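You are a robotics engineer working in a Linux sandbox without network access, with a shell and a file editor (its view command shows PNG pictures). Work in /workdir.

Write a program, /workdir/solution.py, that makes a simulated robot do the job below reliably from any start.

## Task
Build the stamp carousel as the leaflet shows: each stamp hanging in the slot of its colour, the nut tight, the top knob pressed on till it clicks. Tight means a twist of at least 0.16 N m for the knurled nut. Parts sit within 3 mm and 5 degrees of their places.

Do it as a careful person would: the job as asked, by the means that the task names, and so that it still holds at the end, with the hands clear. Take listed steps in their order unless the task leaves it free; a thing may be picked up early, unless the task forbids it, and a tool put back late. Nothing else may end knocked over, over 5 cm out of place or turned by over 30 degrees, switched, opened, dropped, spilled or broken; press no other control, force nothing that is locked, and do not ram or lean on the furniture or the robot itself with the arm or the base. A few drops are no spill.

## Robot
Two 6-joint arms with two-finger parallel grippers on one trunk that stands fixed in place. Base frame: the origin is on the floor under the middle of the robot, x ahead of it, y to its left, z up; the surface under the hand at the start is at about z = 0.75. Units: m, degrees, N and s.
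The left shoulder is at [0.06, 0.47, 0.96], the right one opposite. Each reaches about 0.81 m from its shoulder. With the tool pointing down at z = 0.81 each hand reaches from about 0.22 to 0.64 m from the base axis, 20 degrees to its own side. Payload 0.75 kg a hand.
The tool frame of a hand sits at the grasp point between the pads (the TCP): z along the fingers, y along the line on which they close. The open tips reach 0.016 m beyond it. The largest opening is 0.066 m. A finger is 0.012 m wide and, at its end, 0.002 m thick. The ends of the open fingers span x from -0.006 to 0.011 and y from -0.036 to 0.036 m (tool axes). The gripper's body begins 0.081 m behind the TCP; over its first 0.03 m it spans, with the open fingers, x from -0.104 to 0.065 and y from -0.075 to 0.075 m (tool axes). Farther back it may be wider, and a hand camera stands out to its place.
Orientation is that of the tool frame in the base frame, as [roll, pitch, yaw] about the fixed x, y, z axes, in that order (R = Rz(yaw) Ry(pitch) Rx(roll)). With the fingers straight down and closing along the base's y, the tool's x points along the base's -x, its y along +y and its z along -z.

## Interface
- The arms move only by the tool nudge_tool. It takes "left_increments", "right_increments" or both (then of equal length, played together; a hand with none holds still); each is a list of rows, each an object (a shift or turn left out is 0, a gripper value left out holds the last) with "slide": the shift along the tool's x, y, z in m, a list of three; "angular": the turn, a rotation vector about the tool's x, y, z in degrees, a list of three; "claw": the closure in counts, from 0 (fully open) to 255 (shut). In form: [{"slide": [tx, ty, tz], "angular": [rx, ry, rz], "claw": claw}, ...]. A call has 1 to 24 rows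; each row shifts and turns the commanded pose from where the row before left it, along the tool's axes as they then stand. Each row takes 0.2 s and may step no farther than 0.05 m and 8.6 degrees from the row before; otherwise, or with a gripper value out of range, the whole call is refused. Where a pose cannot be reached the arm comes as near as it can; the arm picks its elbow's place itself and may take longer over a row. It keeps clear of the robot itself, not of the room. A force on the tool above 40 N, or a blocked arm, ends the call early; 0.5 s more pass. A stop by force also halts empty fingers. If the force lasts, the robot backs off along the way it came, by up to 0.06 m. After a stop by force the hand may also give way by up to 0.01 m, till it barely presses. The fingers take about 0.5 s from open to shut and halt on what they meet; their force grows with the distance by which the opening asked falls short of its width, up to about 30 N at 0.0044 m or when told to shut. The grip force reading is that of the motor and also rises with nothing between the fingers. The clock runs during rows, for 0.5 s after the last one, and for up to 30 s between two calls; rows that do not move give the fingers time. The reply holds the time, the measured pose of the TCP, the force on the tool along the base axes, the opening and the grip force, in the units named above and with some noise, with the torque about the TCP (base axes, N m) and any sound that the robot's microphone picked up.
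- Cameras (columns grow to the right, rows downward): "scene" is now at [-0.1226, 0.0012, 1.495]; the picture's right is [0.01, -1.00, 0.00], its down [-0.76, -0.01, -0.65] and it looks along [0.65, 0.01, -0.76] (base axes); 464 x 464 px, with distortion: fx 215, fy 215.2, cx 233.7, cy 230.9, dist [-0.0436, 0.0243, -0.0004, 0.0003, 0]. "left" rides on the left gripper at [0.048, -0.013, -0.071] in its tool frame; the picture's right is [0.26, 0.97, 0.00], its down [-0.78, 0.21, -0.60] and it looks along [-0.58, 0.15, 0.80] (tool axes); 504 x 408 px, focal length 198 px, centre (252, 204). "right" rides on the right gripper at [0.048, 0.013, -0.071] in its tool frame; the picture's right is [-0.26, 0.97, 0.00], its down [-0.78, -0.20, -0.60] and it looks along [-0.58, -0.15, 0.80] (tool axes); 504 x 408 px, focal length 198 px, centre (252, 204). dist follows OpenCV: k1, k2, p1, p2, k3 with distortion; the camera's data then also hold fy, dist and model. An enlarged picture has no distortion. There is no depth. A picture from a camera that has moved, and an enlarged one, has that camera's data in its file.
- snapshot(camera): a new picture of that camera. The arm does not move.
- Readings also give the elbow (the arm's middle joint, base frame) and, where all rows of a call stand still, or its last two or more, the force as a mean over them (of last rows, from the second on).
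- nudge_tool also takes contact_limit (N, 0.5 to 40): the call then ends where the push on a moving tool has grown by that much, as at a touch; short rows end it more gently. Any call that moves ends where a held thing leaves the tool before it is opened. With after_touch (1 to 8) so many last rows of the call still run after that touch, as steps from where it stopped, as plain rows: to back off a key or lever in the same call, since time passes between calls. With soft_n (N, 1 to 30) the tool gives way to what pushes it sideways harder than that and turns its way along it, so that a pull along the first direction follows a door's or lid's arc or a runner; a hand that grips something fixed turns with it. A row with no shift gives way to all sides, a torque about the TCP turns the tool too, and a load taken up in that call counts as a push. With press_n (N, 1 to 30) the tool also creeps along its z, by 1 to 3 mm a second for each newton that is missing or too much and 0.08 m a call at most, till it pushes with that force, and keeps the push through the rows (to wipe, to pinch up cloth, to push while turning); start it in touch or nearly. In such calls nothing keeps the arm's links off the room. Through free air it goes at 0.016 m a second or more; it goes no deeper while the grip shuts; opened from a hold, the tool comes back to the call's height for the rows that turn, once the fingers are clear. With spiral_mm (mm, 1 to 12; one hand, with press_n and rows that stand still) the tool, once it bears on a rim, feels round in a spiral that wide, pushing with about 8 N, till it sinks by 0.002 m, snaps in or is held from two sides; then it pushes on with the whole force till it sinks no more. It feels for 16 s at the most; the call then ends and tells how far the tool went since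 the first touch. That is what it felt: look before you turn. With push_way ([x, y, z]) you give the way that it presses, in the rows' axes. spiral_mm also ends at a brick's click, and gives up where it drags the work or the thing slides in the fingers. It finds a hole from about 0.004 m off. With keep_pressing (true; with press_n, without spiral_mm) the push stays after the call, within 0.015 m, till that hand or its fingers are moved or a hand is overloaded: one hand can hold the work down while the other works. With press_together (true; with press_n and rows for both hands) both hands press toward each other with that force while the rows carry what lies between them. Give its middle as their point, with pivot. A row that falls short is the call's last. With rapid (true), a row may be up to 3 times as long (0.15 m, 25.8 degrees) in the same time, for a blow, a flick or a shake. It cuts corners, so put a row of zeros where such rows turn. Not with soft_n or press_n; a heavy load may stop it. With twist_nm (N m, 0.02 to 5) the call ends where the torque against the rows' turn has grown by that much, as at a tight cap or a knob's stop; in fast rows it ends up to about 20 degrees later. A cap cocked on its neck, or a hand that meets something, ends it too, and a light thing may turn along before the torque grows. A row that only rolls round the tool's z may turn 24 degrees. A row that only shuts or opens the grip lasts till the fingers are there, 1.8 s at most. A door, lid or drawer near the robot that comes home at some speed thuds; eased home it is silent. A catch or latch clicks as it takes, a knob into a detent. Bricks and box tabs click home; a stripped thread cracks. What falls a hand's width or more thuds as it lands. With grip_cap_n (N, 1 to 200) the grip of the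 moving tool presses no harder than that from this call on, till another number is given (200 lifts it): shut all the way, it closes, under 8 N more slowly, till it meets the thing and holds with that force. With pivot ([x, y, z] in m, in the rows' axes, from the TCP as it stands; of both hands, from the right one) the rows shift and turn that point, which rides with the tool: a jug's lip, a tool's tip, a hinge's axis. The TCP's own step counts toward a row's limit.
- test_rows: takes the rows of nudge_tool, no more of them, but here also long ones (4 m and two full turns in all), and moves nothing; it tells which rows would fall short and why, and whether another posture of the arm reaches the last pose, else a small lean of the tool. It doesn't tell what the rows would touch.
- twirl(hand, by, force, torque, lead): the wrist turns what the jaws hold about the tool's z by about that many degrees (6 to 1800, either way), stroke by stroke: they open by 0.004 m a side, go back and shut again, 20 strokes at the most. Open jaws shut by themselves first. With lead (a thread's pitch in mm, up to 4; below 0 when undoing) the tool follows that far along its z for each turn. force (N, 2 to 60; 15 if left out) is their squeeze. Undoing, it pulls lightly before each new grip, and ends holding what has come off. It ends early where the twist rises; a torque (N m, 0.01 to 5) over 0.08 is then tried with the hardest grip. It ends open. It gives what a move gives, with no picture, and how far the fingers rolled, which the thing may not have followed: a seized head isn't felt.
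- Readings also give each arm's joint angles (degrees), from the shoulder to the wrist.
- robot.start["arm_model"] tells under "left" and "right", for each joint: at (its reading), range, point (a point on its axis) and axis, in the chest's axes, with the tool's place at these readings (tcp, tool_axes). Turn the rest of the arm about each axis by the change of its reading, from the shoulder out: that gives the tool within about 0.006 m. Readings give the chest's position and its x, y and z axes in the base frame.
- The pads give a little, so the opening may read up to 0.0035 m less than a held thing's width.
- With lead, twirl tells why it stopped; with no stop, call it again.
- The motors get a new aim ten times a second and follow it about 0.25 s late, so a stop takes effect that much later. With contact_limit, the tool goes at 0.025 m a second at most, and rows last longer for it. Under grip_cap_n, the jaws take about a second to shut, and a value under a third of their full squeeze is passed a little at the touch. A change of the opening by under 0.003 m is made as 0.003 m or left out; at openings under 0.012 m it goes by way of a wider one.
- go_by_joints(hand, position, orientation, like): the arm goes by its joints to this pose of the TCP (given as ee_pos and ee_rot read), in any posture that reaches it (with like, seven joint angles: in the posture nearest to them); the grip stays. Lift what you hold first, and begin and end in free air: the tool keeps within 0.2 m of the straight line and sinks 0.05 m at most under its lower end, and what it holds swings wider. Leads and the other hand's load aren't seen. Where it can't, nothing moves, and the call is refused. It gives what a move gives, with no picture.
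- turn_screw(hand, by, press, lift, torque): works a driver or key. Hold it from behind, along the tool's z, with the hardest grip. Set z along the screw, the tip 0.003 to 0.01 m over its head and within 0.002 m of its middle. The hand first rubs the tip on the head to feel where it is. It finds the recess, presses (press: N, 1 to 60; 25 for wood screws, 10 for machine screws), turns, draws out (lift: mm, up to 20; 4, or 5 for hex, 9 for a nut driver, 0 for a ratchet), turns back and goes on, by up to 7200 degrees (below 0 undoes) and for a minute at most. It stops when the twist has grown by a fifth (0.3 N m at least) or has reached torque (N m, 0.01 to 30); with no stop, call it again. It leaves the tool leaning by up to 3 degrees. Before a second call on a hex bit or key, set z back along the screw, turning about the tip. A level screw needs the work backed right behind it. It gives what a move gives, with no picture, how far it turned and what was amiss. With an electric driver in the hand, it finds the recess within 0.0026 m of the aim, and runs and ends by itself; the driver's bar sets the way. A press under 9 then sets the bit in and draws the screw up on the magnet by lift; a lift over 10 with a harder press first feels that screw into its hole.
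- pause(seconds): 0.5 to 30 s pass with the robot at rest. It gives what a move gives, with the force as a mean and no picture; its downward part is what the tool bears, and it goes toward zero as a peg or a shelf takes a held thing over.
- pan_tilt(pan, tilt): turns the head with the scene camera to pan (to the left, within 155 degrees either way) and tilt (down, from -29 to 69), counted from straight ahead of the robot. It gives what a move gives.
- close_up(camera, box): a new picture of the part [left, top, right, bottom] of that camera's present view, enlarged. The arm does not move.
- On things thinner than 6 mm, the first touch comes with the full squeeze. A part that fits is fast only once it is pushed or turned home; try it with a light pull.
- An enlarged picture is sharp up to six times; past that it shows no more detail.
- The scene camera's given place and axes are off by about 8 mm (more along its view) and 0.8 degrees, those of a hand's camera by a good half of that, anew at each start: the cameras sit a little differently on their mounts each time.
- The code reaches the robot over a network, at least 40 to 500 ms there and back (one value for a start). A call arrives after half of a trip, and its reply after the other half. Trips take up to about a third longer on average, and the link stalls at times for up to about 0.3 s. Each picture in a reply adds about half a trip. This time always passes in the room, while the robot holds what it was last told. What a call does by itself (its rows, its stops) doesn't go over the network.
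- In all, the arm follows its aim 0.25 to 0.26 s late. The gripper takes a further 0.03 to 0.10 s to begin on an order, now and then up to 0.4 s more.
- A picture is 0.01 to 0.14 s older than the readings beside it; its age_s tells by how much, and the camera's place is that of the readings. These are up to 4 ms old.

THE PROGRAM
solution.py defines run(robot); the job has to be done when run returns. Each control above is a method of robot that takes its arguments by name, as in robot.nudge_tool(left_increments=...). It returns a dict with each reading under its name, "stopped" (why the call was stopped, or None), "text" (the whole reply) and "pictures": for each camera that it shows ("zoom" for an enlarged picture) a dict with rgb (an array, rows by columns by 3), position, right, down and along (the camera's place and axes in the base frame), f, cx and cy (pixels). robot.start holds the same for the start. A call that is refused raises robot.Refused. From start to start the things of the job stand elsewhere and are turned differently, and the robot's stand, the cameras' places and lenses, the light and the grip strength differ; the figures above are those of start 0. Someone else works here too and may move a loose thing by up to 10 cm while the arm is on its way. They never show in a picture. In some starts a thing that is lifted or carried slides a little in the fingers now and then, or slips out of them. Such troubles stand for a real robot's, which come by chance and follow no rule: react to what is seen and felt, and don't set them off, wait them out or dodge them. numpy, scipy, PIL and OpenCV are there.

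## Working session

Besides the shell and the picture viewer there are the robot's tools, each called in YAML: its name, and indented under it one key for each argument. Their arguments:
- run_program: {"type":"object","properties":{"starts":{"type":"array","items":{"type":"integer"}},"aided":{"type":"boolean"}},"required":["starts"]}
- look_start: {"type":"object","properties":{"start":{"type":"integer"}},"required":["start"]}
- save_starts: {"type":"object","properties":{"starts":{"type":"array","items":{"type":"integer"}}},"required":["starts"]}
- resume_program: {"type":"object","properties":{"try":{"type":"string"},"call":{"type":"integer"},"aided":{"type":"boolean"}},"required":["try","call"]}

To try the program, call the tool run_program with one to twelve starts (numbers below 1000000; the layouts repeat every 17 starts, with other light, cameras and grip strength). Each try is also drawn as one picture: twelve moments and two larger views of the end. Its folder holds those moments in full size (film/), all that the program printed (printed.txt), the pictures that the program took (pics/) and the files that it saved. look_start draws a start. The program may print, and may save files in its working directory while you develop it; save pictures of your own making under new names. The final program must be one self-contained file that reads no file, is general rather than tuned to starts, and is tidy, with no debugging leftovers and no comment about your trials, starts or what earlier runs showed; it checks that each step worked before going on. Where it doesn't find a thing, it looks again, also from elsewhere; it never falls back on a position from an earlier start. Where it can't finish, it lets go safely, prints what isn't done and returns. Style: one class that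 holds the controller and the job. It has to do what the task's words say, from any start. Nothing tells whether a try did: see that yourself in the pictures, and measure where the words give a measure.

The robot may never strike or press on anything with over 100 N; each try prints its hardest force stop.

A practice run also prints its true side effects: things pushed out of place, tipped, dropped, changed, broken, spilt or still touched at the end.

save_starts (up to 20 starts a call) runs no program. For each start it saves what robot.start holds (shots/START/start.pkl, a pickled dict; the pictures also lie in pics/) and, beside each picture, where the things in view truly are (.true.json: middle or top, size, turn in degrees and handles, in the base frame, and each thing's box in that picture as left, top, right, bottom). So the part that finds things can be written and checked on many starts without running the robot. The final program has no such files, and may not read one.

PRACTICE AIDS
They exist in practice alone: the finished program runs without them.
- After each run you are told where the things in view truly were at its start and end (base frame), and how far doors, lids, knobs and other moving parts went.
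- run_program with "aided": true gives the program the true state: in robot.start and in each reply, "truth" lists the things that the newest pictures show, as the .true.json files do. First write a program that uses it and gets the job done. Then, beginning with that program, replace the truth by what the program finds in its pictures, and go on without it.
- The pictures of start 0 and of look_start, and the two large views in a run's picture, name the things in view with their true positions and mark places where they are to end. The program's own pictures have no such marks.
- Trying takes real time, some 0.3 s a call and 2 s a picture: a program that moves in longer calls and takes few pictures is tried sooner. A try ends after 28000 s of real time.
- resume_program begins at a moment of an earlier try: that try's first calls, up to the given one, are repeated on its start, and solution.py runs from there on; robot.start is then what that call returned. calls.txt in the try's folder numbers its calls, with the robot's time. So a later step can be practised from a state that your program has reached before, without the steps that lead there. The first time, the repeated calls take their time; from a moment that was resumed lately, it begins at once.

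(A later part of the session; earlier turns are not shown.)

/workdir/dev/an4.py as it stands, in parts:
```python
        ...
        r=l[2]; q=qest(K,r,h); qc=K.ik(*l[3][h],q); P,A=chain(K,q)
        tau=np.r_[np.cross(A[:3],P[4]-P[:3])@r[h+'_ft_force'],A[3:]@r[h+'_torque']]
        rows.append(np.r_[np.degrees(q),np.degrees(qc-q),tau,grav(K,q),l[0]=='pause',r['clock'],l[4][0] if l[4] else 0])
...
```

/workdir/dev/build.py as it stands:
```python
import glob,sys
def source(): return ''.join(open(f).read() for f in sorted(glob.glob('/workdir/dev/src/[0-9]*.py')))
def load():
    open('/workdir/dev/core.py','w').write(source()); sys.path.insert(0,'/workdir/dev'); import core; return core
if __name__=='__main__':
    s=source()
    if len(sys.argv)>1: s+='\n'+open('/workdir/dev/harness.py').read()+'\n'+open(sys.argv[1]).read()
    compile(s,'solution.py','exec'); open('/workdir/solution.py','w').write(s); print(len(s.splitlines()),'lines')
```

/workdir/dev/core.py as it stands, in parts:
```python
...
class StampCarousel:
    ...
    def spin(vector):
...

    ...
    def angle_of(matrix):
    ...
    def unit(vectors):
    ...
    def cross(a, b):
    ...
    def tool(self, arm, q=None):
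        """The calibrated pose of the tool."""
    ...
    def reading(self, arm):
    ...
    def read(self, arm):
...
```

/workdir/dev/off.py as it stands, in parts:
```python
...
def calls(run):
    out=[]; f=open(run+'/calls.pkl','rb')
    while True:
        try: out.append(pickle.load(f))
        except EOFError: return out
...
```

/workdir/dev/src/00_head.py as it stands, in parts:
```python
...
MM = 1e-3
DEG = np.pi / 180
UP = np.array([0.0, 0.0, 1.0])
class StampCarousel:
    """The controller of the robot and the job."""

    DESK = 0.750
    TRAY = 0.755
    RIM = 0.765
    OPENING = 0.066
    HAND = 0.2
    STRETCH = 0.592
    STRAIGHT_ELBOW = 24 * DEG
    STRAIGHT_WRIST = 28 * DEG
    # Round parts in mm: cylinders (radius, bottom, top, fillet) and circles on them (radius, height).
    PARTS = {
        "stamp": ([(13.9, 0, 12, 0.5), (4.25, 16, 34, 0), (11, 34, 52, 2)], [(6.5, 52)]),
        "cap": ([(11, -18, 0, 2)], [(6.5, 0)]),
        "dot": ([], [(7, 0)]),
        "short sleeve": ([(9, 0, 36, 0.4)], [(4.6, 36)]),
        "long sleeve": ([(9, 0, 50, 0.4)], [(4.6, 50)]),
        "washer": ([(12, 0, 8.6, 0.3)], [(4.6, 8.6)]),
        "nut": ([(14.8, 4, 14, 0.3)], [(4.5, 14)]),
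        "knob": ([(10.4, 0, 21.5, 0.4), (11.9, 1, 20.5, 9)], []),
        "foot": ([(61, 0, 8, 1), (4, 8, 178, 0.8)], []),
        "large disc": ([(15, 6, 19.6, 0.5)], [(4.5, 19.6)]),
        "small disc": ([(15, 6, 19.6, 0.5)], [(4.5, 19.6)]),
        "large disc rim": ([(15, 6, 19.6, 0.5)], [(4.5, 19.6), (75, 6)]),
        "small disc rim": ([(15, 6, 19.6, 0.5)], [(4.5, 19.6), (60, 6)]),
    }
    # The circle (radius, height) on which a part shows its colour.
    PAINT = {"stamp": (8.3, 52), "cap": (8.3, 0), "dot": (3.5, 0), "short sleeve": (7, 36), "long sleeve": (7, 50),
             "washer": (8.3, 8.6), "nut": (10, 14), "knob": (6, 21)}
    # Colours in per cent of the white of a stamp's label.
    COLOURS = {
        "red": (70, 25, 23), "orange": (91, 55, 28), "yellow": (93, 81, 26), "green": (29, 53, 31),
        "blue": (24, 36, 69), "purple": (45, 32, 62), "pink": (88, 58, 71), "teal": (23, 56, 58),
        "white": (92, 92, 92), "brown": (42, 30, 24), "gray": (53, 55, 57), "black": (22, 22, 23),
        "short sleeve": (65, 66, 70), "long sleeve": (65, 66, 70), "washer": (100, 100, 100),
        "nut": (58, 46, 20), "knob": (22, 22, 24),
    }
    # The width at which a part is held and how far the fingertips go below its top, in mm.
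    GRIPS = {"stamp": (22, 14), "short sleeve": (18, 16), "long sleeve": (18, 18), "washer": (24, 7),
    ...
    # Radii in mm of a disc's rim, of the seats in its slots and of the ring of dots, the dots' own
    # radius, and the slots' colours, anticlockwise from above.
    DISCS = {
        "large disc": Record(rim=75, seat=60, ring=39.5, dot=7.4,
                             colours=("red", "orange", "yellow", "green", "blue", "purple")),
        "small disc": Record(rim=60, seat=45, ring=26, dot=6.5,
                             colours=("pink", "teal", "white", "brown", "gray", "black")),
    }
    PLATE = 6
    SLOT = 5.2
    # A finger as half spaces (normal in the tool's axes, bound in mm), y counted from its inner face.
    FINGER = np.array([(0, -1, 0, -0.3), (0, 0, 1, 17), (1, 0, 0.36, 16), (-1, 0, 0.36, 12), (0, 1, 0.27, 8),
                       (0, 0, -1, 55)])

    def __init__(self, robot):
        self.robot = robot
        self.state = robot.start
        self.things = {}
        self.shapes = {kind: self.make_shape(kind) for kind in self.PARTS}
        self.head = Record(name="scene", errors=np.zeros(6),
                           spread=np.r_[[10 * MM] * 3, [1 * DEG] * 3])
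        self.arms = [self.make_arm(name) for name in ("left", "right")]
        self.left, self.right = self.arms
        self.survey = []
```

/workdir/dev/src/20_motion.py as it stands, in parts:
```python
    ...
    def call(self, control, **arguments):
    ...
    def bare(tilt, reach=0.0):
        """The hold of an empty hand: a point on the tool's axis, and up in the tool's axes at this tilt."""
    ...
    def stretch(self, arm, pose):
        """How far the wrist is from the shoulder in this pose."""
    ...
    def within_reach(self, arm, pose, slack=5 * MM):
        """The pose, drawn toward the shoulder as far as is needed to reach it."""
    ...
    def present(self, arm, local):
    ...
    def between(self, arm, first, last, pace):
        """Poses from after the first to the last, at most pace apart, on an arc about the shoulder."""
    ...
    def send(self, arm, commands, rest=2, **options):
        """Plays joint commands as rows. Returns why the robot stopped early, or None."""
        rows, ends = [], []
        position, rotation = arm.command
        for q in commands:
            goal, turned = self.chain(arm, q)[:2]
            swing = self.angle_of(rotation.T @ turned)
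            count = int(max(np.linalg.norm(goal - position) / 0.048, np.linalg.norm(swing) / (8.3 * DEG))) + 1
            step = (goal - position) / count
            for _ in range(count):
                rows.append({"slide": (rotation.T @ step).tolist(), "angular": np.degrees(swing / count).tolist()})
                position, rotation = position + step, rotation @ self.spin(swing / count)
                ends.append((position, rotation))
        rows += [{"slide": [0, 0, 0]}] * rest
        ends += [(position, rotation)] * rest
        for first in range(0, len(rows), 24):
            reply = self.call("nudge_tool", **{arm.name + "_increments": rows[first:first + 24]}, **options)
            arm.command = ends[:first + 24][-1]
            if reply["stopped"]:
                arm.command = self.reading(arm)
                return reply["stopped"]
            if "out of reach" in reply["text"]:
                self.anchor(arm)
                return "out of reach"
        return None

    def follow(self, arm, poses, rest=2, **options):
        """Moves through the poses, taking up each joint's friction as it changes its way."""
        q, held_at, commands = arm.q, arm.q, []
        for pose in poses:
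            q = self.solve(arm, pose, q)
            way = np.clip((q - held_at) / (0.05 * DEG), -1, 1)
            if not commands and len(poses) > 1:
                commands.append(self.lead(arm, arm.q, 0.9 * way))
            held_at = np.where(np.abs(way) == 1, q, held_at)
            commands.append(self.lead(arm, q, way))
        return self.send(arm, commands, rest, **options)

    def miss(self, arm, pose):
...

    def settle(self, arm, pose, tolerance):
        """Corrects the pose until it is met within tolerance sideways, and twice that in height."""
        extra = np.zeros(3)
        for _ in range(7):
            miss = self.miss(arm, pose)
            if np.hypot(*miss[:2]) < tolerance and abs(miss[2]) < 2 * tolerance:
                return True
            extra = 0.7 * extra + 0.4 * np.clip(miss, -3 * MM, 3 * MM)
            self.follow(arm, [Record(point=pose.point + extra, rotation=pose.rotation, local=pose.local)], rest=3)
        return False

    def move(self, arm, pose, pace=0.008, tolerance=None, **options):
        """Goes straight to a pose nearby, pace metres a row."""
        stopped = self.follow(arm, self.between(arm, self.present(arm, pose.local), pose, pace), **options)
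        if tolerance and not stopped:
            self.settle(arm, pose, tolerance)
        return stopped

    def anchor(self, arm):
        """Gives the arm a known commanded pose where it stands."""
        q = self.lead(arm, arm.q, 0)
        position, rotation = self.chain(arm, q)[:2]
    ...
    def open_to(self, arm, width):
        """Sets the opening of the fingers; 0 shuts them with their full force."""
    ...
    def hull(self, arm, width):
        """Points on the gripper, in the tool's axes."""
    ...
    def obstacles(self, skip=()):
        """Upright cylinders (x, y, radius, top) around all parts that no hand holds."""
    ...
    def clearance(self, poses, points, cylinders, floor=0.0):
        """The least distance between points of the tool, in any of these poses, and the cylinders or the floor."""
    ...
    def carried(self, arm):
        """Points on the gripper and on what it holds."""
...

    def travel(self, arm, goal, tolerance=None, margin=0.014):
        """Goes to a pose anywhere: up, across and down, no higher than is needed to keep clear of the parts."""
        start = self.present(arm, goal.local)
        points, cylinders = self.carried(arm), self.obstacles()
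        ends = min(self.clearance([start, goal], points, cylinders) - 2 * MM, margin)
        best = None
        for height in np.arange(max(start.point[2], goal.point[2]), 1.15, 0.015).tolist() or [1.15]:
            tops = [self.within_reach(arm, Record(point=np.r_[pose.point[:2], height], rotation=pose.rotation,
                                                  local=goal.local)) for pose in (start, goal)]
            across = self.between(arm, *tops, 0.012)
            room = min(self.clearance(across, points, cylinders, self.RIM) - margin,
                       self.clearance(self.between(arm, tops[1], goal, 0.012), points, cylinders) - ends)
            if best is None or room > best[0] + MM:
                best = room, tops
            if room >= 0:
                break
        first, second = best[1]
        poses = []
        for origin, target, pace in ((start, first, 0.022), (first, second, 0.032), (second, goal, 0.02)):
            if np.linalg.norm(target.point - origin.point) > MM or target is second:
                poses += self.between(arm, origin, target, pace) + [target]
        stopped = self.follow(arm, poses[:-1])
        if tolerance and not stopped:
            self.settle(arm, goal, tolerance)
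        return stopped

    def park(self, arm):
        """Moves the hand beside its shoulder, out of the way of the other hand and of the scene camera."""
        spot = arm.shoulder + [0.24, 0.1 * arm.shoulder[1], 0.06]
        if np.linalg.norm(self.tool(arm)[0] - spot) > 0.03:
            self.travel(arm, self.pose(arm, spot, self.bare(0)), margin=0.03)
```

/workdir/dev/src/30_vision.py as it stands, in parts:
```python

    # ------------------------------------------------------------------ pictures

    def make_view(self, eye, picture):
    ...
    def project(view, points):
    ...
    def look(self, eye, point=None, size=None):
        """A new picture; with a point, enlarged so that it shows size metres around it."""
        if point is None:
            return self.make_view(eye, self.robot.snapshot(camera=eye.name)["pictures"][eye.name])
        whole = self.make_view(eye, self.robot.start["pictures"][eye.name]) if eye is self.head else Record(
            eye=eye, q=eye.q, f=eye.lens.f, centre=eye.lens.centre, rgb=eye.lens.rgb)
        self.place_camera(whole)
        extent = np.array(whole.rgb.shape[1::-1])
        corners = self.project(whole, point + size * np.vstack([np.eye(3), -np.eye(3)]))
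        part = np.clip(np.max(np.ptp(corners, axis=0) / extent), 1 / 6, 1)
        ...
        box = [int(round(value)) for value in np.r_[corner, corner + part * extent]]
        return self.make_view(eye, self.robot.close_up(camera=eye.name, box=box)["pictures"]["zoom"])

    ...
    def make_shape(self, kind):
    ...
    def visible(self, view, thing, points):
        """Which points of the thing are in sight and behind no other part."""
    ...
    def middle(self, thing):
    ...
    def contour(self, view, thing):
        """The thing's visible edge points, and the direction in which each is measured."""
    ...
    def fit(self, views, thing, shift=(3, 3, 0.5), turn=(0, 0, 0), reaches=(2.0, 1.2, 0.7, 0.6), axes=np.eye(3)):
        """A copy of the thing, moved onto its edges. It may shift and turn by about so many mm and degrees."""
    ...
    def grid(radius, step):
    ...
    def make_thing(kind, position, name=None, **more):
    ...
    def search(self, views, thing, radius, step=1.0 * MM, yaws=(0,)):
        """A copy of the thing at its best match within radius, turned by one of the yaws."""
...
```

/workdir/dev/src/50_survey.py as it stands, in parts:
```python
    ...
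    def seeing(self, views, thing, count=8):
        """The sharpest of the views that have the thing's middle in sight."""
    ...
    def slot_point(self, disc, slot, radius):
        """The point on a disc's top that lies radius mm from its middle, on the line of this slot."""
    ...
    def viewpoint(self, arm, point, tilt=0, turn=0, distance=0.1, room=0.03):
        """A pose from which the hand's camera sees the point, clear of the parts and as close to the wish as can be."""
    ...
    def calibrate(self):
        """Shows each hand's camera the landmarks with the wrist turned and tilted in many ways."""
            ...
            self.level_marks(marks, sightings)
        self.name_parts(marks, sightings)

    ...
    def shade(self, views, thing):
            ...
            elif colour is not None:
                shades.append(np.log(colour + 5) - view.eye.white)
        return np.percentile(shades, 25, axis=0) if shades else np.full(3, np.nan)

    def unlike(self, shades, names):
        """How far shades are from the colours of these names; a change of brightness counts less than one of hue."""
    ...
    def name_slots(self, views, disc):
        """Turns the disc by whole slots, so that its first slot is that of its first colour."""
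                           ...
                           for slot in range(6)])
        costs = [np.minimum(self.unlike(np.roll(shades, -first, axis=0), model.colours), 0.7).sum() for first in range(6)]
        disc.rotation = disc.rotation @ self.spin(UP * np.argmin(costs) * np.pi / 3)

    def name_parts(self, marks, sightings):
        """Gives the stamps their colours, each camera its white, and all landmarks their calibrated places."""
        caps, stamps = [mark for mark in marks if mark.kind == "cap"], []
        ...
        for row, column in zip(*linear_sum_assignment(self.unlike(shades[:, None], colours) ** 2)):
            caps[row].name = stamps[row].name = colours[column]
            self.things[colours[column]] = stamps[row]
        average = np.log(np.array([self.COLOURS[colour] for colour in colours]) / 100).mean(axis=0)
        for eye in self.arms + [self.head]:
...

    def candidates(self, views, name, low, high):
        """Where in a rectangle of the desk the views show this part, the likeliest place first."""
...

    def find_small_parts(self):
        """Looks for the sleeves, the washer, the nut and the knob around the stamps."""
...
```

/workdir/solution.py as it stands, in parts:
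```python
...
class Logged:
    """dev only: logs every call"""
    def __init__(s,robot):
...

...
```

View /workdir/pics/a.png

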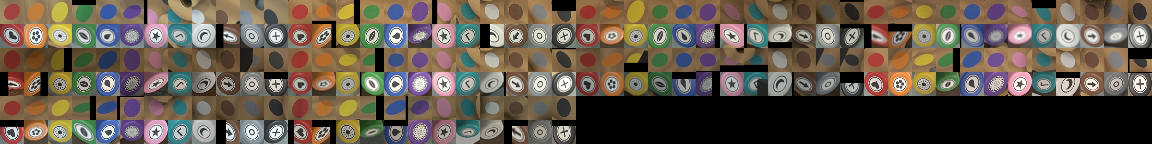

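```bash
cd /workdir; python3 - <<'EOF'
p='dev/src/50_survey.py'; s=open(p).read()
a=s.index('        average = np.log('); b=s.index('    def candidates(')
s=s[:a]+'''        scene = [view for view in self.survey if view.eye is self.head]
        for name in (*self.DISCS, "foot"):
            thing = self.things[name]
            thing.position[2] = self.TRAY if name in self.DISCS else self.DESK
            thing = self.search(self.seeing(scene, thing), thing, 0.04)
            views = self.seeing(self.survey, thing)
            self.things[name] = self.fit(views, thing, (2, 2, 0.2), (0, 0, 3 * (name in self.DISCS)))
            if name in self.DISCS:
                self.name_slots(views, self.things[name])

'''+s[b:]
s=s.replace('''np.log(colour + 5) - view.eye.white)''','''np.log((colour + 5) / self.WHITE))''')
s=s.replace('''        costs = [np.minimum(self.unlike(np.roll(shades, -first, axis=0), model.colours), 0.7).sum() for first in range(6)]
''','''        seen, costs = ~np.isnan(shades[:, 0]), []
        for first in range(6):
            colours = np.roll(model.colours, first)[seen]
            light = np.median(shades[seen] - np.log([self.COLOURS[colour] for colour in colours]) + np.log(100), axis=0)
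            costs.append(np.minimum(self.unlike(shades[seen] - light, colours), 0.6).sum())
''').replace('''"""Gives the stamps their colours, each camera its white, and all landmarks their calibrated places."""''','''"""Gives the stamps and the slots their colours, and all landmarks their calibrated places."""''').replace("def name_parts(self, marks, sightings)","def name_parts(self, marks)").replace("self.name_parts(marks, sightings)","self.name_parts(marks)")
s=s.replace("caps[row].name = stamps[row].name =","stamps[row].name =")
open(p,'w').write(s)
p='dev/src/00_head.py'; s=open(p).read()
s=s.replace('''    # Colours in per cent of the white of a stamp's label.
''','''    # A usual reading of the white of a stamp's label, and colours in per cent of it.
    WHITE = np.array([190, 188, 180])
''').replace('''        "large disc": ([(15,''','''        "post": ([(4, -40, 0, 0.8)], []),
        "large disc": ([(15,''')
s=s.replace('''    PLATE = 6
''','''    PLATE = 6
    SHOULDER = 34
''')
open(p,'w').write(s)
p='dev/src/20_motion.py'; s=open(p).read()
a=s.index('        for first in range(0, len(rows), 24):'); b=s.index('    def follow(')
s=s[:a]+'''        for first in range(0, len(rows), 24):
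            reply = self.call("nudge_tool", **{arm.name + "_increments": rows[first:first + 24]}, **options)
            arm.command = ends[:first + 24][-1]
            if reply["stopped"] or "out of reach" in reply["text"]:
                self.anchor(arm)
                raise RuntimeError(f"the {arm.name} arm stopped: {reply['stopped'] or 'out of reach'}")

'''+s[b:]
s=s.replace('''"""Plays joint commands as rows. Returns why the robot stopped early, or None."""''','''"""Plays joint commands as rows."""''')
s=s.replace("        return self.send(arm, commands, rest, **options)","        self.send(arm, commands, rest, **options)")
s=s.replace('''        stopped = self.follow(arm, self.between(arm, self.present(arm, pose.local), pose, pace), **options)
        if tolerance and not stopped:
            self.settle(arm, pose, tolerance)
        return stopped
''','''        self.follow(arm, self.between(arm, self.present(arm, pose.local), pose, pace), **options)
        if tolerance:
            self.settle(arm, pose, tolerance)

    @staticmethod
    def shifted(pose, shift):
        return Record(point=pose.point + shift, rotation=pose.rotation, local=pose.local)
''')
s=s.replace('''        stopped = self.follow(arm, poses[:-1])
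        if tolerance and not stopped:
            self.settle(arm, goal, tolerance)
        return stopped
''','''        self.follow(arm, poses[:-1])
        if tolerance:
            self.settle(arm, goal, tolerance)
''')
s=s.replace("[Record(point=pose.point + extra, rotation=pose.rotation, local=pose.local)]","[self.shifted(pose, extra)]")
s=s.replace('''        if reply["stopped"]:
            arm.command = self.reading(arm)
''','''        if reply["stopped"]:
            self.anchor(arm)
''')
s=s.replace('''        start = self.present(arm, goal.local)
        points, cylinders = self.carried(arm), self.obstacles()
''','''        if parking is False:
            self.park(self.other(arm))
        start = self.present(arm, goal.local)
        points, cylinders = self.carried(arm), self.obstacles()
''').replace("tolerance=None, margin=0.014):","tolerance=None, margin=0.014, parking=False):").replace("if parking is False:","if not parking:").replace("self.bare(0)), margin=0.03)","self.bare(0)), margin=0.03, parking=True)")
s+='''
    def other(self, arm):
        return self.right if arm is self.left else self.left
'''
open(p,'w').write(s)
EOF
cat > dev/src/60_handle.py <<'EOF'

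    # ------------------------------------------------------------------ taking and setting down

    def grip(self, kind, tilt):
        """The hold in which a hand tilted by so many degrees takes an upright part."""
        depth, up = self.GRIPS[kind][1] * MM, self.bare(tilt).up
        pad = np.array([2.5 * MM, 0, 16 * MM - depth / 2])
        lowest = ((np.array([[-5, 0, 16], [9, 0, 16]]) * MM - pad) @ up).min()
        return Record(point=pad + up * (lowest + depth - self.shapes[kind].height), up=up)

    def tilt_for(self, arm, kind, points):
        """The least tilt at which the arm can hold a part at all these points."""
        for tilt in range(60):
            if all(self.stretch(arm, self.pose(arm, point, self.grip(kind, tilt))) <= self.STRETCH for point in points):
                break
        return tilt

    def tilt_at(self, arm, kind, position):
        return self.tilt_for(arm, kind, [position + UP * 0.03])

    def grasp_room(self, arm, thing, tilt, turn=0):
        """How far the open hand stays from the other parts as it takes the thing."""
        pose = self.pose(arm, thing.position, self.grip(thing.kind, tilt), turn)
        points = self.hull(arm, self.GRIPS[thing.kind][0] * MM + self.PLAY)
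        return min(self.clearance([pose, self.shifted(pose, UP * 0.04)], points, self.obstacles([thing.name])),
                   self.clearance([pose], points[points[:, 2] < -0.045], np.zeros((0, 4)), self.RIM))

    def close_look(self, eye, thing, spare=8 * MM):
        shape = self.shapes[thing.kind]
        return self.look(eye, self.middle(thing), max(shape.radius, shape.height / 2) + spare)

    def confirm(self, views, thing, radius=6 * MM, tilt=0.0):
        """The thing as the views show it close to where it is expected, or None."""
        disc = thing.kind in self.DISCS
        guess = self.search(views, thing, radius, yaws=np.arange(-30, 30, 2) * DEG if disc else (0,))
        found = self.fit(views, guess, (3, 3, 1), (tilt, tilt, 3 * disc))
        return found if found.quality > 0.5 else None

    def pick(self, arm, name, tilt):
        """Looks at a part from above, takes it, lifts it and measures how it sits in the hand."""
        thing = self.things[name]
        width, depth = np.array(self.GRIPS[thing.kind]) * MM
        hold = self.grip(thing.kind, tilt)
        self.open_to(arm, width + self.PLAY)
        self.travel(arm, self.within_reach(arm, self.pose(arm, thing.position + UP * (depth + 0.03), hold)))
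        found = self.confirm([self.close_look(arm, thing)], thing)
        if found is None:
            thing.place = "lost"
            raise RuntimeError(f"the {name} is not where it was")
        thing = self.things[name] = found
        pose = self.pose(arm, thing.position, hold)
        self.move(arm, self.shifted(pose, UP * (depth + 4 * MM)), tolerance=1.5 * MM)
        self.move(arm, pose, pace=5 * MM, tolerance=0.8 * MM)
        self.open_to(arm, 0)
        self.take(arm, thing)
        self.move(arm, self.shifted(self.present(arm, arm.held.point), UP * 0.02), pace=5 * MM)
        self.measure_hold(arm)

    def take(self, arm, thing):
        """Notes that the fingers have shut on the thing."""
        position, rotation = self.tool(arm)
        thing.place = "hand"
        arm.held = Record(thing=thing, point=(thing.position - position) @ rotation * [1, 0, 1],
                          rotation=rotation.T @ thing.rotation, up=thing.rotation[:, 2] @ rotation)

    def measure_hold(self, arm):
        """Checks that the hand holds its part, and finds how the part sits in the fingers."""
        held, thing = arm.held, arm.held.thing
        if not -6 * MM < arm.width - self.GRIPS[thing.kind][0] * MM < 2.5 * MM:
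            raise RuntimeError(f"the {thing.name} is not in the hand")
        view = self.close_look(arm, thing)
        position, rotation = view.tool
        level = rotation @ np.array([self.cross(np.eye(3)[1], held.up), [0, 1, 0], held.up]).T
        trials = []
        for drop in (0, 3, 6, 10):
            guess = Record(**vars(thing))
            guess.position = thing.position - UP * drop * MM
            trials.append(self.fit([view], self.search([view], guess, 3 * MM), (3, 2, 3),
                                   (1, 4, 3 * (thing.kind in self.DISCS)), (3, 2, 1.2, 0.7, 0.5, 0.5), level))
            if trials[0].quality > 0.75:
                break
        found = max(trials, key=lambda trial: trial.quality)
        if found.quality < 0.35:
            raise RuntimeError(f"the {thing.name} does not sit right in the hand")
        thing.position, thing.rotation = found.position, found.rotation
        held.point, held.rotation = (found.position - position) @ rotation, rotation.T @ found.rotation
        held.up = held.rotation[:, 2]
        return found

    def release(self, arm, place, rise):
        """Stops pressing, opens the fingers and lifts the hand by rise."""
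        thing = arm.held.thing
        here = self.present(arm, arm.held.point)
        self.follow(arm, [here], rest=1)
        self.open_to(arm, arm.width + self.PLAY)
        thing.place, arm.held = place, None
        self.move(arm, self.within_reach(arm, self.shifted(self.present(arm, here.local), UP * rise)), pace=0.01)

    def put_down(self, arm, spot):
        """Sets the held part down on the desk or the tray."""
        thing = arm.held.thing
        self.travel(arm, self.pose(arm, np.r_[spot, self.RIM + 0.01], arm.held))
        self.measure_hold(arm)
        self.move(arm, self.pose(arm, np.r_[spot, self.DESK - 1.5 * MM], arm.held), pace=4 * MM)
        level = min((self.DESK, self.TRAY), key=lambda z: abs(z - thing.position[2]))
        self.release(arm, "desk", self.GRIPS[thing.kind][1] * MM + 0.015)
        thing.position[2] = level
        thing.rotation = self.upright(thing.rotation)

    def upright(self, rotation):
        return self.spin(UP * np.arctan2(rotation[1, 0], rotation[0, 0]))

    def free_spot(self, thing, taker, tilt):
        """A flat, empty spot near the foot where one hand can leave the thing and the other take it at this tilt."""
        foot, giver = self.things["foot"].position, min(self.arms, key=lambda arm: self.distance(arm, thing))
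        for arm in self.arms:
            self.park(arm)
        centre, step = np.array([foot[0] - 0.05, min(foot[1] / 2, 0.04), self.DESK + 2 * MM]), 2 * MM
        view, spots = self.look(self.head, centre, 0.17), centre + self.grid(0.17, step)
        image = cv2.remap(view.rgb, self.project(view, spots).astype(np.float32), None, cv2.INTER_LINEAR)
        image = np.log(cv2.GaussianBlur(image.astype(np.float32), (0, 0), 1) + 10)
        rough = np.linalg.norm([cv2.Sobel(image, cv2.CV_32F, k, 1 - k) / 8 for k in (0, 1)], axis=(0, 3))
        size = 2 * int((self.shapes[thing.kind].radius + 0.012) / step) + 1
        rough = cv2.dilate(rough, cv2.getStructuringElement(cv2.MORPH_ELLIPSE, (size, size)))
        spots, rough = spots[::5, ::5].reshape(-1, 3), rough[::5, ::5].ravel()
        farthest = np.max([np.hypot(*(spots - arm.shoulder)[:, :2].T) for arm in (giver, taker)], axis=0)
        cost = rough / 0.04 + np.maximum(farthest - 0.57, 0) / 0.05 + 100 * (spots[:, 0] < foot[0] - 0.16)
        best = None
        for index in np.argsort(cost)[:120]:
            trial = self.make_thing(thing.kind, spots[index], thing.name)
            tilts = (max(self.tilt_at(giver, thing.kind, place) for place in (thing.position, trial.position)),
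                     max(self.tilt_at(taker, thing.kind, trial.position), tilt))
            room = min(self.grasp_room(arm, trial, each) for arm, each in zip((giver, taker), tilts))
            total = cost[index] + max(0.014 - room, 0) / MM
            if best is None or total < best[0]:
                best = total, spots[index, :2], tilts[0]
            if cost[index] > best[0] - 0.05:
                break
        return giver, best[1], best[2]

    @staticmethod
    def distance(arm, thing):
        return np.hypot(*(thing.position - arm.shoulder)[:2])

    def fetch(self, arm, name, tilt):
        """Gets a part into this hand, at no less than this tilt, if need be by way of a spot on the desk."""
        thing = self.things[name]
        need = max(self.tilt_at(arm, thing.kind, thing.position), tilt)
        if need > max(tilt, self.EASY_TILT) or self.grasp_room(arm, thing, need) < 4 * MM:
            giver, spot, carry = self.free_spot(thing, arm, tilt)
            self.pick(giver, name, carry)
            self.put_down(giver, spot)
            need = max(self.tilt_at(arm, thing.kind, self.things[name].position), tilt)
        self.pick(arm, name, need)
EOF
cat > dev/src/70_job.py <<'EOF'

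    # ------------------------------------------------------------------ parts on the post

    def seat_of(self, name):
        """Where a part of the stack comes to rest."""
        below = self.STACK[:self.STACK.index(name)]
        return self.things["foot"].position + UP * (8 * MM + sum(self.shapes[part].height for part in below))

    def tip(self):
        return self.things["foot"].position + UP * self.shapes["foot"].height

    def worker(self, name, points):
        """The arm for work at these points and the tilt it needs: the part's own arm, unless that has to tilt much."""
        thing = self.things[name]
        tilts = {arm.name: self.tilt_for(arm, thing.kind, points(arm)) for arm in self.arms}
        arm = min(self.arms, key=lambda arm: self.distance(arm, thing))
        if tilts[arm.name] > max(self.EASY_TILT, min(tilts.values()) + 6):
            arm = self.other(arm)
        return arm, tilts[arm.name]

    def find_tip(self, arm, tilt):
        """The top of the post as this arm's camera sees it from two sides."""
        views, post = [], self.make_thing("post", self.tip(), "foot")
        for aside in (0.02, -0.02):
            pose = self.pose(arm, post.position + UP * 0.03, self.bare(tilt, 16 * MM))
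            self.travel(arm, self.within_reach(arm, self.shifted(pose, pose.rotation[:, 1] * aside)))
            views.append(self.close_look(arm, post))
        post = self.confirm(views, post)
        if post is None:
            self.things["foot"].place = "lost"
            raise RuntimeError("the foot is not where it was")
        return post.position

    def thread(self, name):
        """Puts a part with a hole over the post and lowers it as far as the hand can go."""
        height = self.shapes[name].height
        arm, tilt = self.worker(name, lambda arm: [self.tip() + UP * 8 * MM])
        tip = self.find_tip(arm, tilt)
        self.fetch(arm, name, tilt)
        self.travel(arm, self.pose(arm, tip + UP * 8 * MM, arm.held), margin=0.012)
        self.measure_hold(arm)
        point = self.enter(arm, tip)
        palm = (arm.held.point[2] + 0.074) / -arm.held.up[2]
        bottom = max(self.seat_of(name)[2] + MM, tip[2] - palm)
        self.move(arm, self.pose(arm, np.r_[point[:2], bottom], arm.held), pace=6 * MM)
        thing = arm.held.thing
        self.release(arm, "post", tip[2] + 0.03 - bottom - height)
        thing.position, thing.rotation = self.seat_of(name), self.upright(thing.rotation)

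    def enter(self, arm, tip, depth=7 * MM):
        """Lowers the held part over the tip of the post, feeling around if it does not go on. Returns where it did."""
        around = [radius * np.array([np.cos(angle), np.sin(angle), 0]) for radius, count in ((0, 1), (1.2, 6), (2.4, 10))
                  for angle in np.arange(count) * 2 * np.pi / count]
        for offset in around:
            point = tip + offset * MM
            self.move(arm, self.pose(arm, point + UP * 3 * MM, arm.held), pace=4 * MM, tolerance=0.4 * MM)
            goal = self.pose(arm, point - UP * depth, arm.held)
            self.move(arm, goal, pace=2.5 * MM)
            if -self.miss(arm, goal)[2] < depth / 2:
                return self.present(arm, goal.local).point
        raise RuntimeError(f"the {arm.held.thing.name} does not go onto the post")

    # ------------------------------------------------------------------ stamps

    def hanging(self, disc, slot, radius=None):
        """Where the base of a stamp is that hangs in a slot, at its seat or radius mm from the post."""
        return self.slot_point(disc, slot, radius or self.DISCS[disc.kind].seat) - UP * self.SHOULDER * MM

    def bearing_of(self, arm, disc, slot):
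        """The angle from the side of the disc that faces the arm to a slot, anticlockwise."""
        way, front = self.hanging(disc, slot) - disc.position, arm.shoulder - disc.position
        return np.angle(complex(*way[:2]) / complex(*front[:2]))

    def measure_disc(self, arm, name, tilt):
        """Looks at a disc on the post from above; the stamps in it are taken to have turned with it."""
        disc = self.things[name]
        front = self.unit((arm.shoulder - disc.position) * [1, 1, 0])
        self.open_to(arm, self.OPENING)
        self.travel(arm, self.viewpoint(arm, disc.position + front * 0.02, tilt, 0, 0.1, 0.02))
        view = self.close_look(arm, disc)
        found = self.confirm([view], disc, tilt=1.5)
        if found is None:
            raise RuntimeError(f"the {name} is not in its place")
        self.name_slots([view], found)
        self.turn_disc(found)
        return view

    def turn_disc(self, disc):
        self.things[disc.name] = disc
        for slot, colour in enumerate(self.DISCS[disc.name].colours):
            if self.things[colour].place == "slot":
                self.things[colour].position, self.things[colour].rotation = self.hanging(disc, slot), np.eye(3)

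    def swing(self, arm, disc, slot, angle):
        """Turns the disc by the held stamp in this slot, then lowers the stamp onto its seat and lets go."""
        seat, poses = self.DISCS[disc.name].seat, []
        turned = Record(**vars(disc))
        for share in np.linspace(0, 1, int(abs(angle) / (6 * DEG)) + 2):
            turned.rotation = disc.rotation @ self.spin(UP * angle * share)
            poses.append(self.pose(arm, self.hanging(turned, slot, seat - 0.5) + UP * 3 * MM, arm.held))
        self.follow(arm, poses, rest=1)
        self.move(arm, self.shifted(poses[-1], -UP * 4 * MM), pace=2 * MM)
        self.release(arm, "slot", 0.03)
        self.turn_disc(turned)

    def hang(self, name):
        """Hangs the stamp whose slot faces the arm, and turns the next slot to the front."""
        model, centre = self.DISCS[name], self.seat_of(name)
        arm, tilt = self.worker(model.colours[0] if False else self.nearest_stamp(), lambda arm: [
            centre + self.unit((arm.shoulder - centre) * [1, 1, 0]) * 0.8 * model.seat * MM])
        self.measure_disc(arm, name, tilt)
        disc = self.things[name]
        empty = [slot for slot in range(6) if self.things[model.colours[slot]].place != "slot"]
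        slot = min(empty, key=lambda slot: abs(self.bearing_of(arm, disc, slot)))
        self.fetch(arm, model.colours[slot], tilt)
        lift = UP * 4 * MM
        self.travel(arm, self.pose(arm, self.hanging(disc, slot, model.rim + 22) + lift, arm.held), margin=0.01)
        self.measure_hold(arm)
        self.move(arm, self.pose(arm, self.hanging(disc, slot, model.rim + 8) + lift, arm.held), tolerance=0.8 * MM)
        goal = self.pose(arm, self.hanging(disc, slot, model.seat - 1) + lift, arm.held)
        self.move(arm, goal, pace=3 * MM)
        print("in", self.miss(arm, goal) / MM)
        angle = 28 * DEG - self.bearing_of(arm, disc, slot) if len(empty) > 1 else 0
        self.swing(arm, disc, slot, angle)

    def nearest_stamp(self):
        return min((thing for thing in self.things.values() if thing.kind == "stamp" and thing.place == "desk"),
                   key=lambda thing: self.distance(self.right, thing)).name
EOF
python3 - <<'EOF'
p='/workdir/dev/src/00_head.py'; s=open(p).read()
s=s.replace('''    HAND = 0.2
''','''    PLAY = 0.014
    EASY_TILT = 22
    HAND = 0.2
''')
open(p,'w').write(s)
EOF
cat > dev/harness.py <<'EOF'

import pickle as _pk, time as _time, os as _os, traceback as _tb, glob as _glob
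np.set_printoptions(suppress=True,precision=1,linewidth=200)
class Logged:
    """dev only: logs every call"""
    def __init__(s,robot):
        s.r=robot; s.start=robot.start; s.Refused=robot.Refused; s.n=0; s.f=open('calls.pkl','wb'); s.put('start',{},robot.start)
    def put(s,name,kw,r):
        d={k:v for k,v in r.items() if k!='pictures'}
        d['pictures']={c:{k:(cv2.imencode('.png',v)[1] if k=='rgb' else v) for k,v in p.items()} for c,p in r.get('pictures',{}).items()}
        _pk.dump((name,kw,d),s.f); s.f.flush()
    def __getattr__(s,name):
        def f(**kw):
            s.n+=1
            try: r=getattr(s.r,name)(**kw)
            except s.Refused as e:
                _pk.dump((name,kw,{'refused':str(e)}),s.f); log('REFUSED',name,e); raise
            s.put(name,kw,r)
            x=[l for l in r['text'].split('\n') if not l.startswith(('clock','left_','right_','chest','head','left joints','right joints','pictures'))]
            if x and name not in('snapshot','close_up'): log('TEXT',name,x)
            return r
        return f
_L={}
def log(*a):
    with open('log.txt','a') as f: print(_L['r'].n if 'r' in _L else 0,*a,file=f)
def _overlay(J,view,things,tag):
    im=(255*(view.rgb/255.)**.7).astype(np.uint8)
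    for t in things:
        P,_=J.contour(view,t); ok=J.visible(view,t,P)
        for (u,v),o in zip(J.project(view,P),ok):
            if 0<=u<im.shape[1] and 0<=v<im.shape[0]: im[int(v),int(u)]=(0,255,0) if o else (255,0,0)
    cv2.putText(im,'%d %s'%(_L['r'].n,tag),(4,14),0,.5,(255,255,0)); _os.makedirs('dbg',exist_ok=True); cv2.imwrite('dbg/%04d_%s.jpg'%(_L['r'].n,tag.replace(' ','_')),im[...,::-1],[1,92])
def lean(R): return np.degrees(R[:2,2])
class Dev(StampCarousel):
    def look(s,*a,**k):
        s.last=super().look(*a,**k); return s.last
    def confirm(s,views,thing,*a,**k):
        f=super().confirm(views,thing,*a,**k)
        log('confirm',thing.name,*(('q%.2f'%f.quality,(f.position-thing.position)/MM,lean(f.rotation),'yaw %.1f'%np.degrees(s.angle_of(f.rotation@thing.rotation.T)[2])) if f else ('NONE',)))
        for i,v in enumerate(views[-2:]): _overlay(s,v,[f or thing],'confirm%d %s'%(i,thing.name))
        return f
    def measure_hold(s,arm):
        h=arm.held; p,u=h.point.copy(),h.up.copy()
        try: f=super().measure_hold(arm); log('hold',arm.name,f.name,'q%.2f'%f.quality,'w%.1f'%(arm.width/MM),h.point/MM,'d',(h.point-p)/MM,np.degrees(np.cross(u,h.up))); return f
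        finally: _overlay(s,s.last,[h.thing],'hold '+h.thing.name)
    def settle(s,arm,pose,tol):
        n=_L['r'].n; m=s.miss(arm,pose); r=super().settle(arm,pose,tol); log('  settle',m/MM,'->',s.miss(arm,pose)/MM,_L['r'].n-n); return r
    def move(s,arm,pose,*a,**k):
        r=super().move(arm,pose,*a,**k)
        if not k.get('tolerance'): log('  move',pose.point/MM,s.miss(arm,pose)/MM,'F',np.array(s.state[arm.name+'_ft_force']))
        return r
    def pick(s,arm,name,tilt,*a,**k): log('PICK',arm.name,name,tilt,s.things[name].position/MM); return super().pick(arm,name,tilt,*a,**k)
    def save(s,tag=''):
        for v in s.survey: v.maps={}
        d={k:v for k,v in vars(s).items() if k not in('robot','shapes','last')}
        sv=d.pop('survey'); _pk.dump(d,open('state_%04d.pkl'%(_L['r'].n),'wb')); log('SAVE',tag,'t=%.0f cpu=%.0f'%(s.state['clock'],_time.process_time()))
def begin(robot,state=None):
    r=_L['r']=Logged(robot)
    if state is None: return Dev(r)
    J=Dev.__new__(Dev); vars(J).update(_pk.load(open(state,'rb'))); J.robot=r; J.survey=[]; J.shapes={k:J.make_shape(k) for k in J.PARTS}; r.n=int(state[-8:-4]); return J
EOF
python3 - <<'EOF'
p='/workdir/dev/src/30_vision.py'; s=open(p).read()
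s=s.replace('''        whole = self.make_view(eye, self.robot.start["pictures"][eye.name]) if eye is self.head else Record(
            eye=eye, q=eye.q, f=eye.lens.f, centre=eye.lens.centre, rgb=eye.lens.rgb)
''','''        whole = eye.lens
        if eye is not self.head:
            whole.q = eye.q
''')
open(p,'w').write(s)
p='/workdir/dev/src/00_head.py'; s=open(p).read()
s=s.replace('''        self.arms = [''','''        self.head.lens = self.make_view(self.head, robot.start["pictures"]["scene"])
        self.arms = [''')
open(p,'w').write(s)
EOF
cat > dev/e3.py <<'EOF'
def run(robot):
    J=begin(robot)
    for a in J.arms: J.anchor(a)
    J.calibrate(); J.find_small_parts(); J.save('cal')
    try:
        for name in ('short sleeve','large disc'): J.thread(name); J.save(name)
        for k in range(3): J.hang('large disc'); J.save('hang')
        J.measure_disc(J.left,'large disc',5)
    except RuntimeError as e: print(e); log(_tb.format_exc())
EOF
python3 dev/build.py dev/e3.py
```

```text
1376 lines
```

run_program:
  starts: [33,34]
  aided: true

```text
start 33: the program ran to its end; ended at 318 s after 157 calls; force stops 0; side effects: none; picture: runs/016_start33/film.png
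truly, at the start (base frame, m): carousel foot middle [0.418, 0.103, 0.839], turned 128.0 degrees; short sleeve middle [0.47, -0.123, 0.768], turned 30.0 degrees; large slotted disc middle [0.386, 0.449, 0.764], turned -88.0 degrees; knob stamp middle [0.355, -0.213, 0.781], turned -90.0 degrees; knob stamp middle [0.297, -0.045, 0.781], turned -53.0 degrees; knob stamp middle [0.395, -0.149, 0.781], turned -91.0 degrees; knob stamp middle [0.237, -0.003, 0.776], turned -112.0 degrees; knob stamp middle [0.297, -0.213, 0.781], turned 58.0 degrees; knob stamp middle [0.413, -0.045, 0.781], turned 95.0 degrees; long sleeve middle [0.32, -0.263, 0.78], turned 146.0 degrees; small slotted disc middle [0.392, 0.282, 0.764], turned -88.0 degrees; knob stamp middle [0.297, -0.157, 0.781], turned -90.0 degrees; knob stamp middle [0.413, -0.101, 0.781], turned -53.0 degrees; knob stamp middle [0.355, -0.045, 0.781], turned -16.0 degrees; knob stamp middle [0.413, -0.213, 0.781], turned 21.0 degrees; knob stamp middle [0.357, -0.314, 0.781], turned -82.0 degrees
truly, at the end (base frame, m): carousel foot middle [0.418, 0.103, 0.839], turned 128.0 degrees; large slotted disc middle [0.418, 0.103, 0.814], turned -129.0 degrees; knob stamp middle [0.355, -0.213, 0.781], turned -90.0 degrees; knob stamp middle [0.297, -0.045, 0.781], turned -53.0 degrees; knob stamp middle [0.395, -0.149, 0.781], turned -91.0 degrees; knob stamp middle [0.237, -0.003, 0.776], turned -112.0 degrees; knob stamp middle [0.297, -0.213, 0.781], turned 58.0 degrees; knob stamp middle [0.413, -0.045, 0.781], turned 95.0 degrees; long sleeve middle [0.32, -0.263, 0.78], turned 146.0 degrees; small slotted disc middle [0.392, 0.282, 0.764], turned -88.0 degrees; knob stamp middle [0.297, -0.157, 0.781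], turned -90.0 degrees; knob stamp middle [0.413, -0.101, 0.781], turned -53.0 degrees; knob stamp middle [0.355, -0.045, 0.781], turned -16.0 degrees; knob stamp middle [0.413, -0.213, 0.781], turned 21.0 degrees; knob stamp middle [0.357, -0.314, 0.781], turned -82.0 degrees; knob stamp middle [0.297, -0.101, 0.781], turned 95.0 degrees
the large disc is not in its place

start 34: the program ran to its end; ended at 266 s after 144 calls; force stops 0; side effects: none; picture: runs/016_start34/film.png
truly, at the start (base frame, m): carousel foot middle [0.494, -0.01, 0.839], turned -68.0 degrees; short sleeve middle [0.375, -0.424, 0.773], turned 49.0 degrees; large slotted disc middle [0.472, 0.395, 0.764], turned -88.0 degrees; knob stamp middle [0.428, -0.317, 0.781], turned -70.0 degrees; knob stamp middle [0.381, -0.13, 0.781], turned -174.0 degrees; knob stamp middle [0.513, -0.257, 0.781], turned -16.0 degrees; knob stamp middle [0.458, -0.412, 0.781], turned 74.0 degrees; knob stamp middle [0.397, -0.264, 0.781], turned -150.0 degrees; knob stamp middle [0.525, -0.138, 0.781], turned 23.0 degrees; long sleeve middle [0.469, -0.362, 0.78], turned 140.0 degrees; small slotted disc middle [0.454, 0.24, 0.764], turned -2.0 degrees; knob stamp middle [0.334, -0.207, 0.776], turned -102.0 degrees; knob stamp middle [0.513, -0.201, 0.781], turned -53.0 degrees; knob stamp middle [0.455, -0.145, 0.781], turned -16.0 degrees; knob stamp middle [0.579, -0.322, 0.776], turned 66.0 degrees; knob stamp middle [0.482, -0.306, 0.781], turned 147.0 degrees
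truly, at the end (base frame, m): carousel foot middle [0.493, -0.01, 0.839], turned -68.0 degrees; large slotted disc middle [0.493, -0.01, 0.814], turned -125.0 degrees; knob stamp middle [0.428, -0.317, 0.781], turned -70.0 degrees; knob stamp middle [0.381, -0.13, 0.781], turned -174.0 degrees; knob stamp middle [0.513, -0.257, 0.781], turned -16.0 degrees; knob stamp middle [0.458, -0.412, 0.781], turned 74.0 degrees; knob stamp middle [0.397, -0.264, 0.781], turned -150.0 degrees; knob stamp middle [0.525, -0.138, 0.781], turned 23.0 degrees; long sleeve middle [0.469, -0.362, 0.78], turned 140.0 degrees; small slotted disc middle [0.454, 0.24, 0.764], turned -2.0 degrees; knob stamp middle [0.334, -0.207, 0.776], turned -102.0 degrees; knob stamp middle [0.513, -0.201, 0.781], turned -53.0 degrees; knob stamp middle [0.455, -0.145, 0.781], turned -16.0 degrees; knob stamp middle [0.579, -0.322, 0.776], turned 66.0 degrees; knob stamp middle [0.482, -0.306, 0.781], turned 147.0 degrees; knob stamp middle [0.397, -0.201, 0.781], turned 95.0 degrees
the large disc is not in its place
```

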